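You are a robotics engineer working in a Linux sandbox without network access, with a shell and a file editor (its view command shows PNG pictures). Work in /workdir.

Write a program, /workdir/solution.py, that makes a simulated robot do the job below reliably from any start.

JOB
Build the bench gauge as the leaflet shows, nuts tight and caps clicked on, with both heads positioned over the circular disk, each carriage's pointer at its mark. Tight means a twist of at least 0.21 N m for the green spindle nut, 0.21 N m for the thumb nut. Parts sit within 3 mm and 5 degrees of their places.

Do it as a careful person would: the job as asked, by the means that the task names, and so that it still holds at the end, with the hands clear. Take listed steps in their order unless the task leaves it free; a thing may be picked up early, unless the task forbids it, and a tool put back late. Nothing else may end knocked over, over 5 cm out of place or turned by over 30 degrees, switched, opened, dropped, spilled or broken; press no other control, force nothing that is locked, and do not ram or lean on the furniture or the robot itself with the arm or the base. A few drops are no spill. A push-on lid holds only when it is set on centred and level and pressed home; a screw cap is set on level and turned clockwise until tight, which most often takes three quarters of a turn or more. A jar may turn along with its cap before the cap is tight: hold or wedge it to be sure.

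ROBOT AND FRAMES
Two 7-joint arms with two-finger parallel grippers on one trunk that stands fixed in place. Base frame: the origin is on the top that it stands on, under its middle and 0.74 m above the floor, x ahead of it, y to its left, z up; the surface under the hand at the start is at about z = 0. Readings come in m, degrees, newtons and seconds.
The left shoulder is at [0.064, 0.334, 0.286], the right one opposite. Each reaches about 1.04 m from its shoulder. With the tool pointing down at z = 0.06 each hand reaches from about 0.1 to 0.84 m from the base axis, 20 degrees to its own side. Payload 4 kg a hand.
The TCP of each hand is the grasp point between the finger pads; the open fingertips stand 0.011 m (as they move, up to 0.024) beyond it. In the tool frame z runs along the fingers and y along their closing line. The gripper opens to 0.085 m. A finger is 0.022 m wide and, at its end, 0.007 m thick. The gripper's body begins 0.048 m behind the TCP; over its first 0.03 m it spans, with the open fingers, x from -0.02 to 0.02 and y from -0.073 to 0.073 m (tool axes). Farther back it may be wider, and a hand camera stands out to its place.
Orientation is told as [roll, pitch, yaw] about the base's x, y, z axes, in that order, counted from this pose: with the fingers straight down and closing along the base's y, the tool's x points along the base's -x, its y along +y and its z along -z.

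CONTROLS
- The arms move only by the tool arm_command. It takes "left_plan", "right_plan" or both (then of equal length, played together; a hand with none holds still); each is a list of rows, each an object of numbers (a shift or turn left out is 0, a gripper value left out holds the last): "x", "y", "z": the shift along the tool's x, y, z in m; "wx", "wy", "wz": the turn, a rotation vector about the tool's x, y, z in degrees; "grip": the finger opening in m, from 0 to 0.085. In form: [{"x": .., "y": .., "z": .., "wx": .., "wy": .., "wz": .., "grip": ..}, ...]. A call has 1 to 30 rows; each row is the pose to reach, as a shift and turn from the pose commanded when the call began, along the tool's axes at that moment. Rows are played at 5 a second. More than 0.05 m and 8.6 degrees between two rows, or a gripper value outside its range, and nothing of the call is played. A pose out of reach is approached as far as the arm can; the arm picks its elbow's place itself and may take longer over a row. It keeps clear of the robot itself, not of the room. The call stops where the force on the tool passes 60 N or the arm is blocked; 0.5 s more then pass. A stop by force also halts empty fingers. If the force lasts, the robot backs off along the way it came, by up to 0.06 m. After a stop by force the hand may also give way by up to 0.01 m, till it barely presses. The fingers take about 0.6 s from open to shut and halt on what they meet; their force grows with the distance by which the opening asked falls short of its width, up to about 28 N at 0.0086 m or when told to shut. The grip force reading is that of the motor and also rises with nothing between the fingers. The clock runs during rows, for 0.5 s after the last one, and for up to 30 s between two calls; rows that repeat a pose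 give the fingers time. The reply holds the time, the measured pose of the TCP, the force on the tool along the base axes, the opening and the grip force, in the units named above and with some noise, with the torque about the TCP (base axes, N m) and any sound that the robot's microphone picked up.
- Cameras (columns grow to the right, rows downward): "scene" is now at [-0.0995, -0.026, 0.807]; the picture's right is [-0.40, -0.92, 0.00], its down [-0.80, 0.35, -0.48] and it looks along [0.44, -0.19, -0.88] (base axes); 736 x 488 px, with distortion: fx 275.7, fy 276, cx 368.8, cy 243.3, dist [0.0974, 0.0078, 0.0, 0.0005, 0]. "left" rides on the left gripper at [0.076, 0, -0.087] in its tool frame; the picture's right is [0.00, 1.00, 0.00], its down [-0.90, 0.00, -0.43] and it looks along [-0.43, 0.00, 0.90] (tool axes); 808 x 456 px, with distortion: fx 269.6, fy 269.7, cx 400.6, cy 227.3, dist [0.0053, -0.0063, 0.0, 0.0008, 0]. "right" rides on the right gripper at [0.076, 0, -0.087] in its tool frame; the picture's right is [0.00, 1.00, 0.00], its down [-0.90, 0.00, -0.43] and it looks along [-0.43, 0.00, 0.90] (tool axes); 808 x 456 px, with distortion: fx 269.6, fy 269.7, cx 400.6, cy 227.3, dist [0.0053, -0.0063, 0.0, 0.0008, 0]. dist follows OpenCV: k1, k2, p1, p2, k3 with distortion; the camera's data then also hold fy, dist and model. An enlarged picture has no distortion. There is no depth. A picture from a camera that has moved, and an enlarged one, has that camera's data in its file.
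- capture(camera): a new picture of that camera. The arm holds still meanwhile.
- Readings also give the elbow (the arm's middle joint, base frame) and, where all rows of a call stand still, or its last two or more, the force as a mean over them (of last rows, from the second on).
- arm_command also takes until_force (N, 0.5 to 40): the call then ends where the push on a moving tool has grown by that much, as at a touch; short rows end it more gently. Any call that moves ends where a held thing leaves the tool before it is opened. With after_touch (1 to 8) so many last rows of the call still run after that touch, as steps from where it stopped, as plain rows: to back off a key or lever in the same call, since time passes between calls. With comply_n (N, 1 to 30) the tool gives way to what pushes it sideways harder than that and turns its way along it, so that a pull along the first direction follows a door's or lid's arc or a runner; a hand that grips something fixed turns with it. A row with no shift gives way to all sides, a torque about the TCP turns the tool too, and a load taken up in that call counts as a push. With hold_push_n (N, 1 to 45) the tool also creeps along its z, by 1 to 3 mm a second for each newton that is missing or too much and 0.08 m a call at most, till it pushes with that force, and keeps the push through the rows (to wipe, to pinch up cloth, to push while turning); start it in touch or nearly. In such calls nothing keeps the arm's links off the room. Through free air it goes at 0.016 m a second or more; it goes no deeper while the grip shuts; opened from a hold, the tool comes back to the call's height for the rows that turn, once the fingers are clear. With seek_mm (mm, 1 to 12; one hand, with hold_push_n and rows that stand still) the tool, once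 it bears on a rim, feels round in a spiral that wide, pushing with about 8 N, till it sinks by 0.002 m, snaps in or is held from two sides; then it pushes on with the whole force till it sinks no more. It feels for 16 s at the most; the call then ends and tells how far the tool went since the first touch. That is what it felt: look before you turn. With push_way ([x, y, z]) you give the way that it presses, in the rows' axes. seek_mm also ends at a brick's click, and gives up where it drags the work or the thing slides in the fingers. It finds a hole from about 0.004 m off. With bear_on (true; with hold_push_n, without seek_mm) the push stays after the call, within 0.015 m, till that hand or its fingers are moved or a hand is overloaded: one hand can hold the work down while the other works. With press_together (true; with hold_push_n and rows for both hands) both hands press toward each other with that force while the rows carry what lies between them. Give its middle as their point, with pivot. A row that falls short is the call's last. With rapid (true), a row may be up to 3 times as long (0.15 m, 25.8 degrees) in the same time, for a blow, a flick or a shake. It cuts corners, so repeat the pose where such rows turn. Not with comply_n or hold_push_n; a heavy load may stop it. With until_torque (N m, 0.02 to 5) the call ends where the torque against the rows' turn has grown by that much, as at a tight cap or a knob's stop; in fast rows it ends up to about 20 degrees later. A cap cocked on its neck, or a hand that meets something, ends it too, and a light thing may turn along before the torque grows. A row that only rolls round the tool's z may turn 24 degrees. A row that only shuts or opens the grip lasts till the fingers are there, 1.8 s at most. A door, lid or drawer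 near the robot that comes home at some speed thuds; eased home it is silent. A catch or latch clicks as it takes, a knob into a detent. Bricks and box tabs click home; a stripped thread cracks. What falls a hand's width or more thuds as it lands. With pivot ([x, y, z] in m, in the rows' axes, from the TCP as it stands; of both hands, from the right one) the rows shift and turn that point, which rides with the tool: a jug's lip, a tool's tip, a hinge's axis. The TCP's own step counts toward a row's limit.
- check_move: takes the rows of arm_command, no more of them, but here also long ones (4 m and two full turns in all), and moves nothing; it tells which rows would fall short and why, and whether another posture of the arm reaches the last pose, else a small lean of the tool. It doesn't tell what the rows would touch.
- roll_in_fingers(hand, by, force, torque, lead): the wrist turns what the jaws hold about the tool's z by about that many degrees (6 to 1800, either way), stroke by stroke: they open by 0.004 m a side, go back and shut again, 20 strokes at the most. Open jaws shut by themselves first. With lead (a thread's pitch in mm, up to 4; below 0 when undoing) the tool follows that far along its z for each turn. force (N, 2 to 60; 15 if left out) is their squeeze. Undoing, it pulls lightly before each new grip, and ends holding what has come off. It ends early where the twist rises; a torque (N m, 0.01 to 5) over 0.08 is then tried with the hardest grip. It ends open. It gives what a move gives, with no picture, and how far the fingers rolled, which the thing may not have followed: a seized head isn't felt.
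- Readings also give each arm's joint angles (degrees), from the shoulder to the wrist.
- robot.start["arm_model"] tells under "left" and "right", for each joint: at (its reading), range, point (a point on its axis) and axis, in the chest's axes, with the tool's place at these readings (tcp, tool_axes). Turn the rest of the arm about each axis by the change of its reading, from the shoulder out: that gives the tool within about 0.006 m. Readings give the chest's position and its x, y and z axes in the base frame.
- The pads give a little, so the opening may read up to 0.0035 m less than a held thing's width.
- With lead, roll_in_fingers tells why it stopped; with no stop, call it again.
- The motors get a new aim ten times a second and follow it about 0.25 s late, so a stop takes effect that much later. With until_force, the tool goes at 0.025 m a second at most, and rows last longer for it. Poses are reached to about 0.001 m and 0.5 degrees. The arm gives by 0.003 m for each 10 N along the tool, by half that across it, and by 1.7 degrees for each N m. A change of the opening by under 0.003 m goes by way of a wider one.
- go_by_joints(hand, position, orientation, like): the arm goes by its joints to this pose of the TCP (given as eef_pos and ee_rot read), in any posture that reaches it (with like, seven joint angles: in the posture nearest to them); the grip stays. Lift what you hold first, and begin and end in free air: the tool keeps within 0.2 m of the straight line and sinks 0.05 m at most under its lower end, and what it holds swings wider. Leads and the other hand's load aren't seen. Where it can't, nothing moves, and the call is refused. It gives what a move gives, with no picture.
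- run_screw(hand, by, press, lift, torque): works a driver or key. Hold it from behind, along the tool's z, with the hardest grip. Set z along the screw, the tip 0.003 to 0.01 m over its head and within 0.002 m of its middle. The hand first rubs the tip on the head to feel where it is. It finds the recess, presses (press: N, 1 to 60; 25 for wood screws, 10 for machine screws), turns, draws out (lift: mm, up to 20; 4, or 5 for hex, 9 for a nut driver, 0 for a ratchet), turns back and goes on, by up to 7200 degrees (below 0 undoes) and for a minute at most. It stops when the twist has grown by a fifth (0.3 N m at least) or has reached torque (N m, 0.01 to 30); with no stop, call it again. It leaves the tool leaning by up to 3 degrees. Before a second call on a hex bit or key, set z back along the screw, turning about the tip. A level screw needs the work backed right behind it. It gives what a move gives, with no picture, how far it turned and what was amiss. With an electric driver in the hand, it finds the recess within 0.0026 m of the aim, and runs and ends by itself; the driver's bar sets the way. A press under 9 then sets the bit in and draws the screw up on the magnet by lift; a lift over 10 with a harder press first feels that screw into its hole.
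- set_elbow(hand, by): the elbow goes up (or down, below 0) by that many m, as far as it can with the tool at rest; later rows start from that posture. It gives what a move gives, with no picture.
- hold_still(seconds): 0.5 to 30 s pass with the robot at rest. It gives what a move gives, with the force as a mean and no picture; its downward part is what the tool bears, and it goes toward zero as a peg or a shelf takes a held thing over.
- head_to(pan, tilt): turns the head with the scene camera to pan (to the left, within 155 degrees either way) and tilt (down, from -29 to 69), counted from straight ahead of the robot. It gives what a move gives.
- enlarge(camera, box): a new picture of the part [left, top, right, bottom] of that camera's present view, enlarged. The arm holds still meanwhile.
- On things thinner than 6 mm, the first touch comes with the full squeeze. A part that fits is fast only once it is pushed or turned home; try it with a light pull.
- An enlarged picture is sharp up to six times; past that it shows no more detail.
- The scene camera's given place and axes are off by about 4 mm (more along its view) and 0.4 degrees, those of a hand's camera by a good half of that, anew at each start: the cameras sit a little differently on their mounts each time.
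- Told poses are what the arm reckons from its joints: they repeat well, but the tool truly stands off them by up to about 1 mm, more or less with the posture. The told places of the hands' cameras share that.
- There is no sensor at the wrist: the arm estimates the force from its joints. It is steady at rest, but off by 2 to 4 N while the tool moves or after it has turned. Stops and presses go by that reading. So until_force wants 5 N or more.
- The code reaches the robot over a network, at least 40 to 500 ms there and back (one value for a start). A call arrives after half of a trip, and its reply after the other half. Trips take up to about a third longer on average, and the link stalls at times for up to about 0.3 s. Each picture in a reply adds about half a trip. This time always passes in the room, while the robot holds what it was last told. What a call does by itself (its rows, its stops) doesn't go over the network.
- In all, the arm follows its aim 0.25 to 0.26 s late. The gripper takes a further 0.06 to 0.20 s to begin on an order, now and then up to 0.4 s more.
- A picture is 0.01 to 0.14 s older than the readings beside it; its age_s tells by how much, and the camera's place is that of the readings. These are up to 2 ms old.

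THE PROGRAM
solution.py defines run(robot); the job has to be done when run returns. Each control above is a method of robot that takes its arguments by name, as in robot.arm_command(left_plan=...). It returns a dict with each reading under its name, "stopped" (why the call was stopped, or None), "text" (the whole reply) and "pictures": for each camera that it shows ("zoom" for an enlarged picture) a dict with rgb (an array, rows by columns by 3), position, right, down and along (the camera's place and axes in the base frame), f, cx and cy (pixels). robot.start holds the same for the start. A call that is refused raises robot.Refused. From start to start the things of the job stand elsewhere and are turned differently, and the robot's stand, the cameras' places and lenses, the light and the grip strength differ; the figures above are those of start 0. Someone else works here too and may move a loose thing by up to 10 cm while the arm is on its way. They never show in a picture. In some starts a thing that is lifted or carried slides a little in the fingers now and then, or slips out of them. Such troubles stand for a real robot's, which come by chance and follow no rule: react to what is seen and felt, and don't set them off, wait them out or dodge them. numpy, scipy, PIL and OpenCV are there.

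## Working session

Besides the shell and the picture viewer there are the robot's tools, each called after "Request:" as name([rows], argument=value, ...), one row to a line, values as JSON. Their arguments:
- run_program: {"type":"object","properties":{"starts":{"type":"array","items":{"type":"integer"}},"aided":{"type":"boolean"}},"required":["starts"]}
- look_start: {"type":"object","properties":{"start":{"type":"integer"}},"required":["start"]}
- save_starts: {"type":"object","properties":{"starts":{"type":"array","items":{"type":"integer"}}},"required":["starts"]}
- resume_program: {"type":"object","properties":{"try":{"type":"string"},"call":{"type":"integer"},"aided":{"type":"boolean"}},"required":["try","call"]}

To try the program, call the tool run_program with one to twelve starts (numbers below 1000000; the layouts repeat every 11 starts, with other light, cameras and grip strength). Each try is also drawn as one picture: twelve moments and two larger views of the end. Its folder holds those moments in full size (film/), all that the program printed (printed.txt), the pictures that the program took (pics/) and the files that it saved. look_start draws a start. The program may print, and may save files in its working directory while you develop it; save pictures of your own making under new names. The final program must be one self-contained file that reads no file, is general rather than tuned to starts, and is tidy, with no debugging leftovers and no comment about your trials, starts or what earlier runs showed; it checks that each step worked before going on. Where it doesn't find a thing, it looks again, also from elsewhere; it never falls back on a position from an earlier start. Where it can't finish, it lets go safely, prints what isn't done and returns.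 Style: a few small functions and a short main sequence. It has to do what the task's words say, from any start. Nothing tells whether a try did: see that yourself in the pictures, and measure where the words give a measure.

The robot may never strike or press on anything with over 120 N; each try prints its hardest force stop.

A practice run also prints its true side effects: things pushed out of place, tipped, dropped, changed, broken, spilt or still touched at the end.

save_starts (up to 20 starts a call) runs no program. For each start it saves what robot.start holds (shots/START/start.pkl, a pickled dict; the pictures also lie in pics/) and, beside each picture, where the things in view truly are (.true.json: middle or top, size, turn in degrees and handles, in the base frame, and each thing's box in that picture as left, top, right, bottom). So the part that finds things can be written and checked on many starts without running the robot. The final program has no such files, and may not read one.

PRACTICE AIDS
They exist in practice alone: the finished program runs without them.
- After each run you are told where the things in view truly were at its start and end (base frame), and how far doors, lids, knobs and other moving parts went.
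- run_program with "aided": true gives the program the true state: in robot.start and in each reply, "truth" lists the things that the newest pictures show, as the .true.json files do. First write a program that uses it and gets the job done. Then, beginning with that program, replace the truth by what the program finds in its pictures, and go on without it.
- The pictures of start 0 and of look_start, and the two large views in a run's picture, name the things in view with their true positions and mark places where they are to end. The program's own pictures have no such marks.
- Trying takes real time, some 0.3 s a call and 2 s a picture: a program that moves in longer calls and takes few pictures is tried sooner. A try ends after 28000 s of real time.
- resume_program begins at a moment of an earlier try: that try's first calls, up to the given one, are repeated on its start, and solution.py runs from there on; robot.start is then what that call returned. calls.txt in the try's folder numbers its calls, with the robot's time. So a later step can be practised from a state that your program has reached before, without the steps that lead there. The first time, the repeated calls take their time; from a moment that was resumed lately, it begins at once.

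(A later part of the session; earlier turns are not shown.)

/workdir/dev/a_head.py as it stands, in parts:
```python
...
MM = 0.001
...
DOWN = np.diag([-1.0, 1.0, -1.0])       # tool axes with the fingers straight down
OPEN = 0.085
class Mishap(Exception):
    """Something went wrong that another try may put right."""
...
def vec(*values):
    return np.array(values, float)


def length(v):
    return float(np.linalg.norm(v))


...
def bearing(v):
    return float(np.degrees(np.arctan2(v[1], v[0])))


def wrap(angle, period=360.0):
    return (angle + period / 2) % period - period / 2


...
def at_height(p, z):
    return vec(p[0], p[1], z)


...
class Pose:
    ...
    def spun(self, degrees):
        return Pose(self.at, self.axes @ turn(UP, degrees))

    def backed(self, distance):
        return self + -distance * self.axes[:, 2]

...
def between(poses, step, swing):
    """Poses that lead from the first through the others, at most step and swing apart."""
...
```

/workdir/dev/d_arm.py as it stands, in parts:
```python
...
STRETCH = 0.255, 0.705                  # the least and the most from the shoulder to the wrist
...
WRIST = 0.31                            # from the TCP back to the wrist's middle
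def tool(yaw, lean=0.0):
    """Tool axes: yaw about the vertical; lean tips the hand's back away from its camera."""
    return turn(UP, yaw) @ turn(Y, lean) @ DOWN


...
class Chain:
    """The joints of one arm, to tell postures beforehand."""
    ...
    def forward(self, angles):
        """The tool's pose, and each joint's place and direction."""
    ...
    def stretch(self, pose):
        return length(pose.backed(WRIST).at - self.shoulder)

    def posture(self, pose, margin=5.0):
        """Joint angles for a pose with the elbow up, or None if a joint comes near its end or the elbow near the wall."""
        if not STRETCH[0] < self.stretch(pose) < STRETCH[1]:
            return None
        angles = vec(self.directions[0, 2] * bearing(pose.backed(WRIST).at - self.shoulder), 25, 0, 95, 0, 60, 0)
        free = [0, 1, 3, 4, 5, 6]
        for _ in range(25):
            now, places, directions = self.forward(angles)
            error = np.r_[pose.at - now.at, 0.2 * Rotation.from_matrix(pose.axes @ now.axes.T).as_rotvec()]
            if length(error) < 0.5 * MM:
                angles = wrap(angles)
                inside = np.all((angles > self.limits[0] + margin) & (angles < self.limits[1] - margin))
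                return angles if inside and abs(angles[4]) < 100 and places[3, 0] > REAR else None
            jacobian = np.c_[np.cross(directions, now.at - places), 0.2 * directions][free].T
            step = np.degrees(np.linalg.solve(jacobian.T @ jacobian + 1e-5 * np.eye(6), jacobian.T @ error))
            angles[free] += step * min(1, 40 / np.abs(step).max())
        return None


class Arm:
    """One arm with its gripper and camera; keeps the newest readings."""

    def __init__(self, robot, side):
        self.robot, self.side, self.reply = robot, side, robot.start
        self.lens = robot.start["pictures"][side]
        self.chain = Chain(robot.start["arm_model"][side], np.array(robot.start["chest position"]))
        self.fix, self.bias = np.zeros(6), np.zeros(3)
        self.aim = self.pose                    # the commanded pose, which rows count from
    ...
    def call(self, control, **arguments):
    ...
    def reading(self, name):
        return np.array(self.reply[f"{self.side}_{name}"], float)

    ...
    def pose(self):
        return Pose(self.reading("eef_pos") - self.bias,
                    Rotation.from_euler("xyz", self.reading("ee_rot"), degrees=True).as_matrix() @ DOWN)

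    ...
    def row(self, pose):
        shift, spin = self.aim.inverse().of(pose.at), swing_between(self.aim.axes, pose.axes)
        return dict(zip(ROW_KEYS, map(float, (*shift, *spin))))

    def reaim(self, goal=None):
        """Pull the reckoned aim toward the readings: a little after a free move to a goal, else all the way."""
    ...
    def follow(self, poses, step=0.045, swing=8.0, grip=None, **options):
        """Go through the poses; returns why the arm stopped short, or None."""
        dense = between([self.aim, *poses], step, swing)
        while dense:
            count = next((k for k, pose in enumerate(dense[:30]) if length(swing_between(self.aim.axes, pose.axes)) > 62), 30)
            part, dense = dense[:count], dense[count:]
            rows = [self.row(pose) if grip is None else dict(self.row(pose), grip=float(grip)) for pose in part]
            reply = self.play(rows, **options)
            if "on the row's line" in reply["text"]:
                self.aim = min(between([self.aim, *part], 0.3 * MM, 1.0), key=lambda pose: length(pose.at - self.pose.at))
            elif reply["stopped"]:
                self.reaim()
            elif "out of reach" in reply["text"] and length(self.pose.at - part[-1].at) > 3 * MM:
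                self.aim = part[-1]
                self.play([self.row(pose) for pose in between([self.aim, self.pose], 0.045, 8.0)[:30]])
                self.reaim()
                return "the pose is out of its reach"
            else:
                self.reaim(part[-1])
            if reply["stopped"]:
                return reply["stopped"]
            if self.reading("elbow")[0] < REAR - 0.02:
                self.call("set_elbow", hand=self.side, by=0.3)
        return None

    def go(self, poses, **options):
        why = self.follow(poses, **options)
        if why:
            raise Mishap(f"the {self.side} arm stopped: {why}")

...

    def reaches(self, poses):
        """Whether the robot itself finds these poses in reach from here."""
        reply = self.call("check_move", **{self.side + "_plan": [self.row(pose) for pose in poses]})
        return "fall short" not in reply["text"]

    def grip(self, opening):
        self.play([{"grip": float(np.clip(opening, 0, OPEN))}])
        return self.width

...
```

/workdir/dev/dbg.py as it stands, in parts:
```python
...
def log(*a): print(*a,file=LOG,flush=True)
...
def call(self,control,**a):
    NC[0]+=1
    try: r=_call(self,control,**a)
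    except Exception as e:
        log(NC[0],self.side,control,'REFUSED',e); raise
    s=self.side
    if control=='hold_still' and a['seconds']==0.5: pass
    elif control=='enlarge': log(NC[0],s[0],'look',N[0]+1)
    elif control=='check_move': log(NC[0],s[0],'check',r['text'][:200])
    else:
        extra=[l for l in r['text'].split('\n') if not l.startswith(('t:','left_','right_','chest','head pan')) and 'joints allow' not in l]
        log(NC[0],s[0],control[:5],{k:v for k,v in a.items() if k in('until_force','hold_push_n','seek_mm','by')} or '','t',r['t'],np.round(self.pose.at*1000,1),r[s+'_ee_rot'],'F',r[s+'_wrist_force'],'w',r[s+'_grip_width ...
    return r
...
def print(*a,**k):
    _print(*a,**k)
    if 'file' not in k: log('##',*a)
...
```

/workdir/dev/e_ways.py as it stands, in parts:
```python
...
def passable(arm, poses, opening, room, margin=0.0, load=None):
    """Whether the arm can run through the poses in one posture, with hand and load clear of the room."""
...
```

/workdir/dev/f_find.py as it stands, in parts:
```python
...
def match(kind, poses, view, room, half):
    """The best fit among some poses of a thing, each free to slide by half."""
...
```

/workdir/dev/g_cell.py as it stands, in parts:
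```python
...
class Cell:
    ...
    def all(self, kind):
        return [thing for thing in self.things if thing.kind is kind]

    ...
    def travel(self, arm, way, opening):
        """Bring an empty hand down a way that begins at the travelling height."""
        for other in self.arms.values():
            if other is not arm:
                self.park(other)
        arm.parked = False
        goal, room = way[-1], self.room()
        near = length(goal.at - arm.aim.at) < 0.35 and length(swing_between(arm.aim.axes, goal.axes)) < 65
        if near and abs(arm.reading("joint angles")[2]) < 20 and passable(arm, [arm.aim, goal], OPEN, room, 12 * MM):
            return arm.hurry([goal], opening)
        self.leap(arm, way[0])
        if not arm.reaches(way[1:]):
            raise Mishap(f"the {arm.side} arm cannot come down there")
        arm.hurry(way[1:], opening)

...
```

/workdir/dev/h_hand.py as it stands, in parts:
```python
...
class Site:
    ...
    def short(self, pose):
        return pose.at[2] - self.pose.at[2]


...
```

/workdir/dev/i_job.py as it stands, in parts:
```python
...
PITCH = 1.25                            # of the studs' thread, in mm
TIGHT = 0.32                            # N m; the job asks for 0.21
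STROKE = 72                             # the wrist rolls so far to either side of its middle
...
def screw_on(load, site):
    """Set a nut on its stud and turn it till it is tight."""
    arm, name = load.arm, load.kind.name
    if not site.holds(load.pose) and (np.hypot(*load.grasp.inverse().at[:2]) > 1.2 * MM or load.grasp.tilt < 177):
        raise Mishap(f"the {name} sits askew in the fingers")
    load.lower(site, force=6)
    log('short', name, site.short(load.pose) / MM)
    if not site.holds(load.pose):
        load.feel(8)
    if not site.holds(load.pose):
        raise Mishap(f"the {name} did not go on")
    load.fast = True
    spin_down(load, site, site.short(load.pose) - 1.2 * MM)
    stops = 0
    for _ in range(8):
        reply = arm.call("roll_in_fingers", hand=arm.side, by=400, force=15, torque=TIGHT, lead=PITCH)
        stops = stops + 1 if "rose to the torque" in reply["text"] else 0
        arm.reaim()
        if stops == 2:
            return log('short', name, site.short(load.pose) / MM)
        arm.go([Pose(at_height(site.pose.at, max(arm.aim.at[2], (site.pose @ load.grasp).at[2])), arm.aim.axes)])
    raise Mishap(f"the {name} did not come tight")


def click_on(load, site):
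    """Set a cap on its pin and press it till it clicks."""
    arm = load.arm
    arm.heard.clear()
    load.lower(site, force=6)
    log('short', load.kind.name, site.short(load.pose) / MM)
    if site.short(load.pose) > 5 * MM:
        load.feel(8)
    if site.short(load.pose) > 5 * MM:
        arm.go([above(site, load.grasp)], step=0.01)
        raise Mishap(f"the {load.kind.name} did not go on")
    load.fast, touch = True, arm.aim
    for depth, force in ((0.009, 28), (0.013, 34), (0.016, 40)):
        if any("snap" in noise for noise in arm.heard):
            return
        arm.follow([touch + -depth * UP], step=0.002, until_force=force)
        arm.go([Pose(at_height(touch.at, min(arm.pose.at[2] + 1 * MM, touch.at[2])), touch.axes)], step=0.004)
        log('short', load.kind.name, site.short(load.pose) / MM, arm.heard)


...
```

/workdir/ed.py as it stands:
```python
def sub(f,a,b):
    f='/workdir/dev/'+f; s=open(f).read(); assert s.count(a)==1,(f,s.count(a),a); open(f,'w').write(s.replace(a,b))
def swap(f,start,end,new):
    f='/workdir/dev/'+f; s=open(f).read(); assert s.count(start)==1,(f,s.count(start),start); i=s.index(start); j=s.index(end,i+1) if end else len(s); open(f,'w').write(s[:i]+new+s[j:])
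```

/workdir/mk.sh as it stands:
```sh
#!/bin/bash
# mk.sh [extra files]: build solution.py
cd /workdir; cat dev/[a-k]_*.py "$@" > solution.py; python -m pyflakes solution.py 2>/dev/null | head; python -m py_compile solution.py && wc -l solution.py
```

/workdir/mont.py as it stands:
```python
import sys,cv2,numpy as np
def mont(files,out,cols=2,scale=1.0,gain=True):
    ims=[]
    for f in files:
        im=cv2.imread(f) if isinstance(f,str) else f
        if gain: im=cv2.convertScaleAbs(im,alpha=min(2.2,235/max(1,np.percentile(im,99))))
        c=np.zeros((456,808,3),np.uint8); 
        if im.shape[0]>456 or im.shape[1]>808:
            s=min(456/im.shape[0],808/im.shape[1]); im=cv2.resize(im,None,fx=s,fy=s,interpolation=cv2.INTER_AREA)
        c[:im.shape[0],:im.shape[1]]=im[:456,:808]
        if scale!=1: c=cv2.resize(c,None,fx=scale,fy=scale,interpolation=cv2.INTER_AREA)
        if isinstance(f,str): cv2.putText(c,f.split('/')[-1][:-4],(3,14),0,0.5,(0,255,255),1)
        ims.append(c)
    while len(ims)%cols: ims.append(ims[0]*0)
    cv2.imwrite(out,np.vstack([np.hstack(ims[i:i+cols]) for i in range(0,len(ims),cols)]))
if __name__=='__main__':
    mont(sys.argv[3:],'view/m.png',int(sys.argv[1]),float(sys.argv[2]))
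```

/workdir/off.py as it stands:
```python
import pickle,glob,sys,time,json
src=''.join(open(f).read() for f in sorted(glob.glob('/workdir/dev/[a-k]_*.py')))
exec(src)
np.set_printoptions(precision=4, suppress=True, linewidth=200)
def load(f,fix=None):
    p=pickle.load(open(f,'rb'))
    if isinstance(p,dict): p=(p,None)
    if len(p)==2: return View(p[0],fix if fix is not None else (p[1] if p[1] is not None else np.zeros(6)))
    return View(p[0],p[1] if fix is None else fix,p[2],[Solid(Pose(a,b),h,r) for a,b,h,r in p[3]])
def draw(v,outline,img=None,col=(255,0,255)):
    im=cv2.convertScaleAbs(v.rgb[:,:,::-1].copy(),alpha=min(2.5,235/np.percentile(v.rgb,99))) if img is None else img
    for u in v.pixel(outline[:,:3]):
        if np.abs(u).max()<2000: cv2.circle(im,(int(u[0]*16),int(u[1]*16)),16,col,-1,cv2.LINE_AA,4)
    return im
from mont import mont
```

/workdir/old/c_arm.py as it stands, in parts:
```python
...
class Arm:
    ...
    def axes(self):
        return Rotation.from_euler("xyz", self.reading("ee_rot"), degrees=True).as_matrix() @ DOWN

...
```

```bash
cd /workdir; grep -n -B9 -A4 "was blocked" runs/021_start1/log.txt | cut -c1-330 | head -40; tail -14 runs/021_start1/log.txt | cut -c1-300; tail -6 runs/021_start0/log.txt | cut -c1-200
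```

```text
59-54 r go_by  t 103.6 [ 271.5 -355.8  300.4] [0.1, -0.1, 179.9] F [0.7, 2.1, 1.6] w 0.0851 j3 -0.8 j7 7.4 ex -0.0279 tz -0.35 
60-55 r check every row is in reach
61-56 r arm_c  t 105.1 [ 270.9 -355.1  218.2] [0.1, -0.1, 179.9] F [-0.1, 1.1, 0.4] w 0.0619 j3 -1.0 j7 7.1 ex 0.0119 tz -0.22 
62-57 r arm_c {'until_force': 10} t 107.6 [ 270.9 -355.5  168.4] [0.1, -0.1, 179.9] F [0.8, -0.7, 0.1] w 0.0619 j3 -0.9 j7 7.0 ex 0.057 tz -0.07 
63-58 r arm_c  t 109.3 [ 270.8 -355.3  168.5] [-0.1, 0.0, 179.9] F [1.3, 4.0, 1.1] w 0.05 j3 -0.8 j7 7.4 ex 0.0559 tz 0.16 
64-59 r arm_c {'until_force': 25} t 113.6 [ 271.1 -264.7  168.2] [0.2, -0.1, 179.9] F [-1.1, -1.7, 1.7] w 0.05 j3 -12.9 j7 -17.8 ex 0.0679 tz 0.05 
65-60 r arm_c  t 114.4 [ 271.  -262.5  168.4] [0.2, -0.1, 179.9] F [-1.1, -1.9, 1.7] w 0.05 j3 -13.2 j7 -18.2 ex 0.0689 tz 0.11 
66-61 r arm_c  t 115.9 [ 271.6 -260.6  168.6] [-0.3, 0.0, 179.9] F [-0.9, 0.5, -1.3] w 0.0616 j3 -13.2 j7 -17.7 ex 0.0681 tz 0.09 
67-62 r arm_c  t 116.9 [ 271.6 -261.2  228.5] [-0.3, 0.2, 179.9] F [-1.6, 0.4, -1.4] w 0.0616 j3 -12.2 j7 -15.0 ex 0.0149 tz 0.06 
68:63 r arm_c  t 118.8 [ 203.4 -248.7  263.6] [0.6, 14.4, 149.8] F [-0.6, -0.8, 1.8] w 0.0851 j3 -35.8 j7 -48.4 ex -0.1541 tz -0.05 ['the right forearm leant on something, up to 61 N', 'hardest press of base, trunk or arm so far: 61 N', 'stops so far: 1', 'stopped in row 4 (right hand): the arm was blocked (forearm on something 
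69:## the right arm stopped: stopped in row 4 (right hand): the arm was blocked (forearm on something outside); the commanded pose is now the measured one
70-64 r arm_c  t 120.0 [ 203.7 -250.4  297.2] [0.9, 13.2, 149.4] F [-1.4, 0.7, 1.3] w 0.0851 j3 -31.9 j7 -46.8 ex -0.1551 tz -0.03 ['the right forearm leant on something, up to 51 N', 'hardest press of base, trunk or arm so far: 61 N', 'stops so far: 1']
71:65 r set_e {'by': 0.3} t 120.9 [ 204.7 -251.5  298.6] [0.8, 13.5, 148.8] F [-0.5, -0.6, 1.5] w 0.0851 j3 -31.7 j7 -47.7 ex -0.1551 tz 0.06 ['right hand out of reach, approached as far as the arm can: row 1', 'the right forearm leant on something, up to 62 N', 'hardest press of base, trunk or arm so far: 61 N', 'stops so far: 
72-66 r go_by  t 125.1 [ 213.  -240.5  300.4] [0.0, 14.8, 120.2] F [0.5, 0.7, 0.4] w 0.0851 j3 -2.5 j7 -116.0 ex -0.003 tz -0.14 ['the right forearm leant on something, up to 9 N', 'hardest press of base, trunk or arm so far: 61 N', 'stops so far: 2']
73-67 r check every row is in reach
74-68 r arm_c  t 126.4 [ 213.4 -241.1  266.9] [0.1, 14.9, 119.8] F [0.3, -0.2, 1.6] w 0.0851 j3 -3.2 j7 -118.0 ex 0.0059 tz 0.05 ['hardest press of base, trunk or arm so far: 61 N', 'stops so far: 2']
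75-70 r look 14
118 r look 21
take thumb nut [259.   39.2   0. ] yaw -45.0 tilt 0.0 s 0.61 was thumb nut [258.7  39.2   0. ] yaw -45.0 tilt 0.0 s 0.69 right lean 0 0.0436
119 r arm_c  t 209.3 [258.5  39.1  50.7] [-0.1, 0.0, -45.1] F [0.9, 0.0, -0.2] w 0.0445 j3 -1.2 j7 72.1 ex 0.1872 tz 0.24 ['hardest press of base, trunk or arm so far: 61 N', 'stops so far: 2']
120 r arm_c {'until_force': 10} t 210.8 [258.6  39.7  28.3] [0.0, 0.0, -45.1] F [0.0, -2.1, -0.2] w 0.0441 j3 -1.3 j7 71.8 ex 0.195 tz 0.12 ['hardest press of base, trunk or arm so far: 61 N', 'stops so far: 2']
121 r arm_c  t 211.6 [259.8  39.2  29.6] [0.1, 0.0, -45.1] F [0.3, -1.2, 0.3] w 0.0445 j3 -1.3 j7 72.0 ex 0.195 tz 0.06 ['hardest press of base, trunk or arm so far: 61 N', 'stops so far: 2']
122 r arm_c  t 212.4 [259.7  39.2  29.4] [0.0, 0.0, -45.1] F [0.3, -1.6, 0.4] w 0.0445 j3 -1.3 j7 71.9 ex 0.195 tz 0.09 ['hardest press of base, trunk or arm so far: 61 N', 'stops so far: 2']
123 r arm_c  t 213.2 [258.7  39.6  29.4] [0.0, 0.0, -45.1] F [0.2, -1.7, 0.3] w 0.0445 j3 -1.3 j7 71.8 ex 0.195 tz 0.12 ['hardest press of base, trunk or arm so far: 61 N', 'stops so far: 2']
124 r arm_c  t 213.9 [258.7  39.6  29.5] [0.0, 0.0, -45.1] F [0.5, -1.5, 0.3] w 0.0445 j3 -1.3 j7 71.8 ex 0.195 tz 0.12 ['hardest press of base, trunk or arm so far: 61 N', 'stops so far: 2']
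125 r arm_c  t 215.6 [258.7  39.6  29.3] [0.0, 0.0, -44.6] F [0.6, -1.2, 0.7] w 0.0 j3 -1.5 j7 72.1 ex 0.195 tz 0.07 ['hardest press of base, trunk or arm so far: 61 N', 'stops so far: 2']
126 r arm_c  t 216.8 [258.7  39.5  29.2] [0.0, 0.0, -44.6] F [0.7, -1.4, 0.4] w 0.0435 j3 -1.5 j7 72.1 ex 0.195 tz 0.07 ['hardest press of base, trunk or arm so far: 61 N', 'stops so far: 2']
127 r arm_c  t 218.4 [259.   38.7 109. ] [0.1, 0.0, -44.6] F [0.0, -1.8, 0.2] w 0.0435 j3 -1.3 j7 73.0 ex 0.167 tz 0.15 ['hardest press of base, trunk or arm so far: 61 N', 'stops so far: 2']
## Not done: spacer ring and all that follows, because the fingers did not get the thumb nut.
128 r arm_c  t 220.1 [258.9  39.  299.7] [0.1, 0.1, -44.6] F [-1.0, -1.1, 0.7] w 0.0435 j3 -1.3 j7 73.6 ex 0.1211 tz -0.01 ['hardest press of base, trunk or arm so far: 61 N', 'stops so far: 2']
129 r go_by  t 225.7 [ 293.  -611.   379.9] [-0.3, 0.1, 130.1] F [0.7, -0.4, -0.3] w 0.0435 j3 5.5 j7 1.7 ex 0.0909 tz -0.17 ['hardest press of base, trunk or arm so far: 61 N', 'stops so far: 2']
206 r look 24
pointer red mark [ 248.8 -211.8    0. ] yaw 0.2 tilt 0.0 s 0.92 red carriage [ 248.2 -210.8    0. ] yaw 0.2 tilt 0.0 s 0.81
-0.0010487794026583848
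## The gauge is built.
207 r arm_c  t 458.3 [ 200.3 -211.3  299.7] [-0.1, 14.8, 179.9] F [1.5, 0.1, -1.4] w 0.0852 j3 -1.9 j7 -64.2 ex -0.026 tz -0.1 
208 r go_by  t 463.7 [ 293.7 -611.   379.7] [-0.1, -0.1, 130.1] F [0.8, 0.5, 0.0] w 0.0852 j3 6.7 j7 1.6 ex 0.093 tz 0.05 
```

```bash
cd /workdir; cat > /tmp/sw.py <<'E'
exec(open('/workdir/off.py').read())
import re
st=pickle.load(open('/workdir/shots/0/start.pkl','rb'))
CH={s[0]:Chain(st['arm_model'][s],np.array(st['chest position'])) for s in('left','right')}
def step(ch,a,pose,free,W):
    now,pl,d=ch.forward(a)
    e=np.r_[pose.at-now.at,0.2*Rotation.from_matrix(pose.axes@now.axes.T).as_rotvec()]
    J=np.c_[np.cross(d,now.at-pl),0.2*d].T*W
    J=J[:,free]
    b=a.copy(); b[free]+=W[free]*np.degrees(J.T@np.linalg.solve(J@J.T+1e-6*np.eye(6),e)); return b
def ik(ch,pose,j3):
    a=ch.posture(pose,-50)
    if a is None: return None
    for j in np.linspace(0,j3,12):
        a[2]=j
        for _ in range(3): a=step(ch,a,pose,[0,1,3,4,5,6],np.ones(7))
    return a
REAR=-1
rows=[]
for f in glob.glob('/workdir/runs/02[01]_*/log.txt'):
    last={}
    for l in open(f):
        m=re.match(r'(\d+) ([rl]) (\w+) .*?t ([\d.]+) \[(.*?)\] \[(.*?)\] F.* j3 (\S+) j7 (\S+) ex (\S+)',l)
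        if not m: continue
        P=Pose(np.array(m[5].split(),float)*MM,Rotation.from_euler('xyz',np.array(m[6].split(','),float),degrees=True).as_matrix()@DOWN); j=float(m[7])
        if m[2] in last and m[3]=='arm_c':
            P0,j0=last[m[2]]
            if abs(j-j0)>6 and abs(float(m[8]))<160: rows.append((m[1],m[2],P0,j0,P,j,float(m[8]),float(m[9])))
        last[m[2]]=P,j
for n,s,P0,j0,P,j,j7,ex in rows[:45]:
    ch=CH[s]; a=ik(ch,P0,j0)
    if a is None: continue
    for p in between([P0,P],0.01,3): a=step(ch,a,p,list(range(7)),np.ones(7))
    print(n,s,'j3',j0,'->',j,'pred',round(a[2],1),'| j7',j7,round(a[6],1),'| ex',ex,round(ch.forward(a)[1][3,0],3))
E
python /tmp/sw.py
```

```text
19 r j3 5.1 -> -1.5 pred 5.3 | j7 0.7 2.0 | ex 0.1079 0.106
33 r j3 -1.0 -> 6.8 pred 7.5 | j7 58.7 58.8 | ex 0.072 0.072
36 r j3 6.8 -> 20.5 pred 21.4 | j7 52.7 52.8 | ex 0.134 0.134
61 r j3 -1.8 -> -61.5 pred -17.7 | j7 38.5 65.1 | ex 0.2049 0.155
102 r j3 -66.3 -> -75.5 pred -75.9 | j7 50.6 50.1 | ex 0.1371 0.139
103 r j3 -75.5 -> -92.9 pred -92.4 | j7 60.1 61.5 | ex 0.082 0.078
110 r j3 -1.5 -> -14.3 pred -10.6 | j7 -34.7 -36.3 | ex -0.0269 -0.023
32 r j3 3.6 -> 11.2 pred 12.0 | j7 58.4 58.4 | ex 0.0728 0.073
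35 r j3 11.2 -> 24.9 pred 26.1 | j7 53.8 54.1 | ex 0.1381 0.138
59 r j3 -0.8 -> -12.9 pred -13.1 | j7 -17.8 -17.8 | ex 0.0679 0.068
63 r j3 -12.2 -> -35.8 pred -32.0 | j7 -48.4 -58.7 | ex -0.1541 -0.133
71 r j3 -3.2 -> 13.2 pred 1.7 | j7 -98.7 -90.0 | ex 0.0261 -0.015
89 r j3 2.1 -> -6.2 pred -14.2 | j7 -100.6 -102.4 | ex 0.1139 0.113
90 r j3 -6.2 -> -14.8 pred -15.7 | j7 -56.9 -57.0 | ex 0.0779 0.078
91 r j3 -14.8 -> -22.5 pred -23.0 | j7 -15.0 -15.1 | ex 0.0549 0.055
110 r j3 -2.9 -> 25.4 pred 15.2 | j7 99.1 102.2 | ex -0.009 -0.008
33 r j3 -2.7 -> 8.5 pred 9.2 | j7 94.1 94.4 | ex 0.1491 0.149
36 r j3 8.5 -> 23.7 pred 21.5 | j7 83.7 83.3 | ex 0.137 0.136
62 r j3 -3.8 -> -58.6 pred -20.0 | j7 40.0 64.6 | ex 0.2272 0.169
103 r j3 -65.7 -> -74.2 pred -73.9 | j7 45.7 46.1 | ex 0.185 0.184
104 r j3 -74.2 -> -84.4 pred -84.4 | j7 54.3 54.3 | ex 0.1329 0.133
32 r j3 -3.3 -> 7.9 pred 8.7 | j7 94.1 94.3 | ex 0.149 0.149
35 r j3 7.9 -> 23.1 pred 20.8 | j7 83.2 82.7 | ex 0.1351 0.134
48 r j3 -2.9 -> 18.3 pred 17.8 | j7 124.5 124.7 | ex -0.0108 -0.011
57 r j3 -1.3 -> -12.2 pred -12.3 | j7 -30.7 -30.8 | ex 0.087 0.087
61 r j3 -12.0 -> -22.2 pred -22.4 | j7 -42.0 -41.8 | ex -0.111 -0.112
84 r j3 1.7 -> -37.4 pred -26.2 | j7 -28.1 -27.2 | ex 0.076 0.074
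111 r j3 -1.4 -> 8.3 pred 7.7 | j7 -17.1 -17.1 | ex 0.0359 0.036
117 r j3 7.9 -> 65.3 pred 13.1 | j7 54.4 72.2 | ex 0.0928 0.046
179 r j3 -74.0 -> -63.5 pred -68.7 | j7 -148.9 212.4 | ex 0.036 0.033
183 r j3 -75.9 -> -58.1 pred -69.6 | j7 -149.5 213.2 | ex 0.0369 0.032
187 r j3 -74.0 -> -57.6 pred -68.8 | j7 -149.5 212.7 | ex 0.0379 0.033
192 r j3 -65.1 -> -54.3 pred -53.0 | j7 -155.1 202.4 | ex -0.052 -0.05
```

```bash
cd /workdir; python - <<'E'
exec(open('ed.py').read())
sub('d_arm.py','''            if self.reading("elbow")[0] < REAR - 0.02:
                self.call("set_elbow", hand=self.side, by=0.3)
''','')
swap('d_arm.py',"    def posture(self","class Arm:",'''    def approach(self, angles, pose, free):
        """One least step of some joints toward a pose; with the error and the elbow's x before that step."""
        now, places, directions = self.forward(angles)
        error = np.r_[pose.at - now.at, 0.2 * Rotation.from_matrix(pose.axes @ now.axes.T).as_rotvec()]
        jacobian = np.c_[np.cross(directions, now.at - places), 0.2 * directions].T * free
        step = np.degrees(jacobian.T @ np.linalg.solve(jacobian @ jacobian.T + 1e-5 * np.eye(6), error))
        return angles + step * min(1, 40 / (np.abs(step).max() + 1e-9)), length(error), places[3, 0]

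    def posture(self, pose, margin=5.0):
        """Joint angles for a pose with the elbow up, or None if a joint comes near its end or the elbow near the wall."""
        if not STRETCH[0] < self.stretch(pose) < STRETCH[1]:
            return None
        angles = vec(self.directions[0, 2] * bearing(pose.backed(WRIST).at - self.shoulder), 25, 0, 95, 0, 60, 0)
        for _ in range(25):
            angles, error, elbow = self.approach(angles, pose, vec(1, 1, 0, 1, 1, 1, 1))
            if error < 0.5 * MM:
                angles = wrap(angles)
                inside = np.all((angles > self.limits[0] + margin) & (angles < self.limits[1] - margin))
                return angles if inside and abs(angles[4]) < 100 and elbow > REAR else None
        return None


''')
swap('d_arm.py',"    def reaches(self","    def grip(",'''    def spares_wall(self, poses):
        """Whether the elbow, which swings as the tool twists, stays off the wall on the way through the poses."""
        angles, elbows = self.reading("joint angles"), []
        for pose in between([self.aim, *poses, poses[-1]], 0.01, 3.0):
            angles, _, elbow = self.chain.approach(angles, pose, np.ones(7))
            elbows.append(elbow)
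        return min(elbows) > min(REAR - 0.05, elbows[0] - 0.005)

    def reaches(self, poses):
        """Whether the arm can go through these poses from here, by the robot's own account too."""
        rows = [self.row(pose) for pose in poses]
        return self.spares_wall(poses) and "fall short" not in self.call("check_move", **{self.side + "_plan": rows})["text"]

''')
sub('g_cell.py','''        if near and abs(arm.reading("joint angles")[2]) < 20 and passable(arm, [arm.aim, goal], OPEN, room, 12 * MM):''','''        near = near and abs(arm.reading("joint angles")[2]) < 20 and arm.spares_wall([goal])
        if near and passable(arm, [arm.aim, goal], OPEN, room, 12 * MM):''')
swap('i_job.py',"    stops = 0\n","def click_on",'''    for torque in (*[TIGHT + 0.07] * 3, *[TIGHT + 0.02] * 3):
        reply = arm.call("roll_in_fingers", hand=arm.side, by=400, force=15, torque=torque, lead=PITCH)
        arm.reaim()
        arm.go([Pose(at_height(site.pose.at, (site.pose @ load.grasp).at[2]), tool(bearing(-arm.aim.axes[:, 0])))])
        if "rose to the torque" in reply["text"]:
            log('short', name, site.short(load.pose) / MM)
            return nip_up(arm)
    raise Mishap(f"the {name} did not come tight")


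def nip_up(arm):
    """A last slow stroke with the hardest grip, till the fingers slip on the nut."""
    if arm.reading("joint angles")[6] < -100:
        arm.go([arm.aim.spun(-60)])
    arm.grip(0)
    arm.follow([arm.aim.spun(24)], swing=3.0)


''')
sub('i_job.py',"TIGHT = 0.32                            # N m; the job asks for 0.21","TIGHT = 0.21                            # N m")
sub('dbg.py',"and 'joints allow' not in l]","and 'joints allow' not in l and not l.startswith(('hardest','stops so'))]")
E
./mk.sh dev/dbg.py
```

```text
1776 solution.py
```

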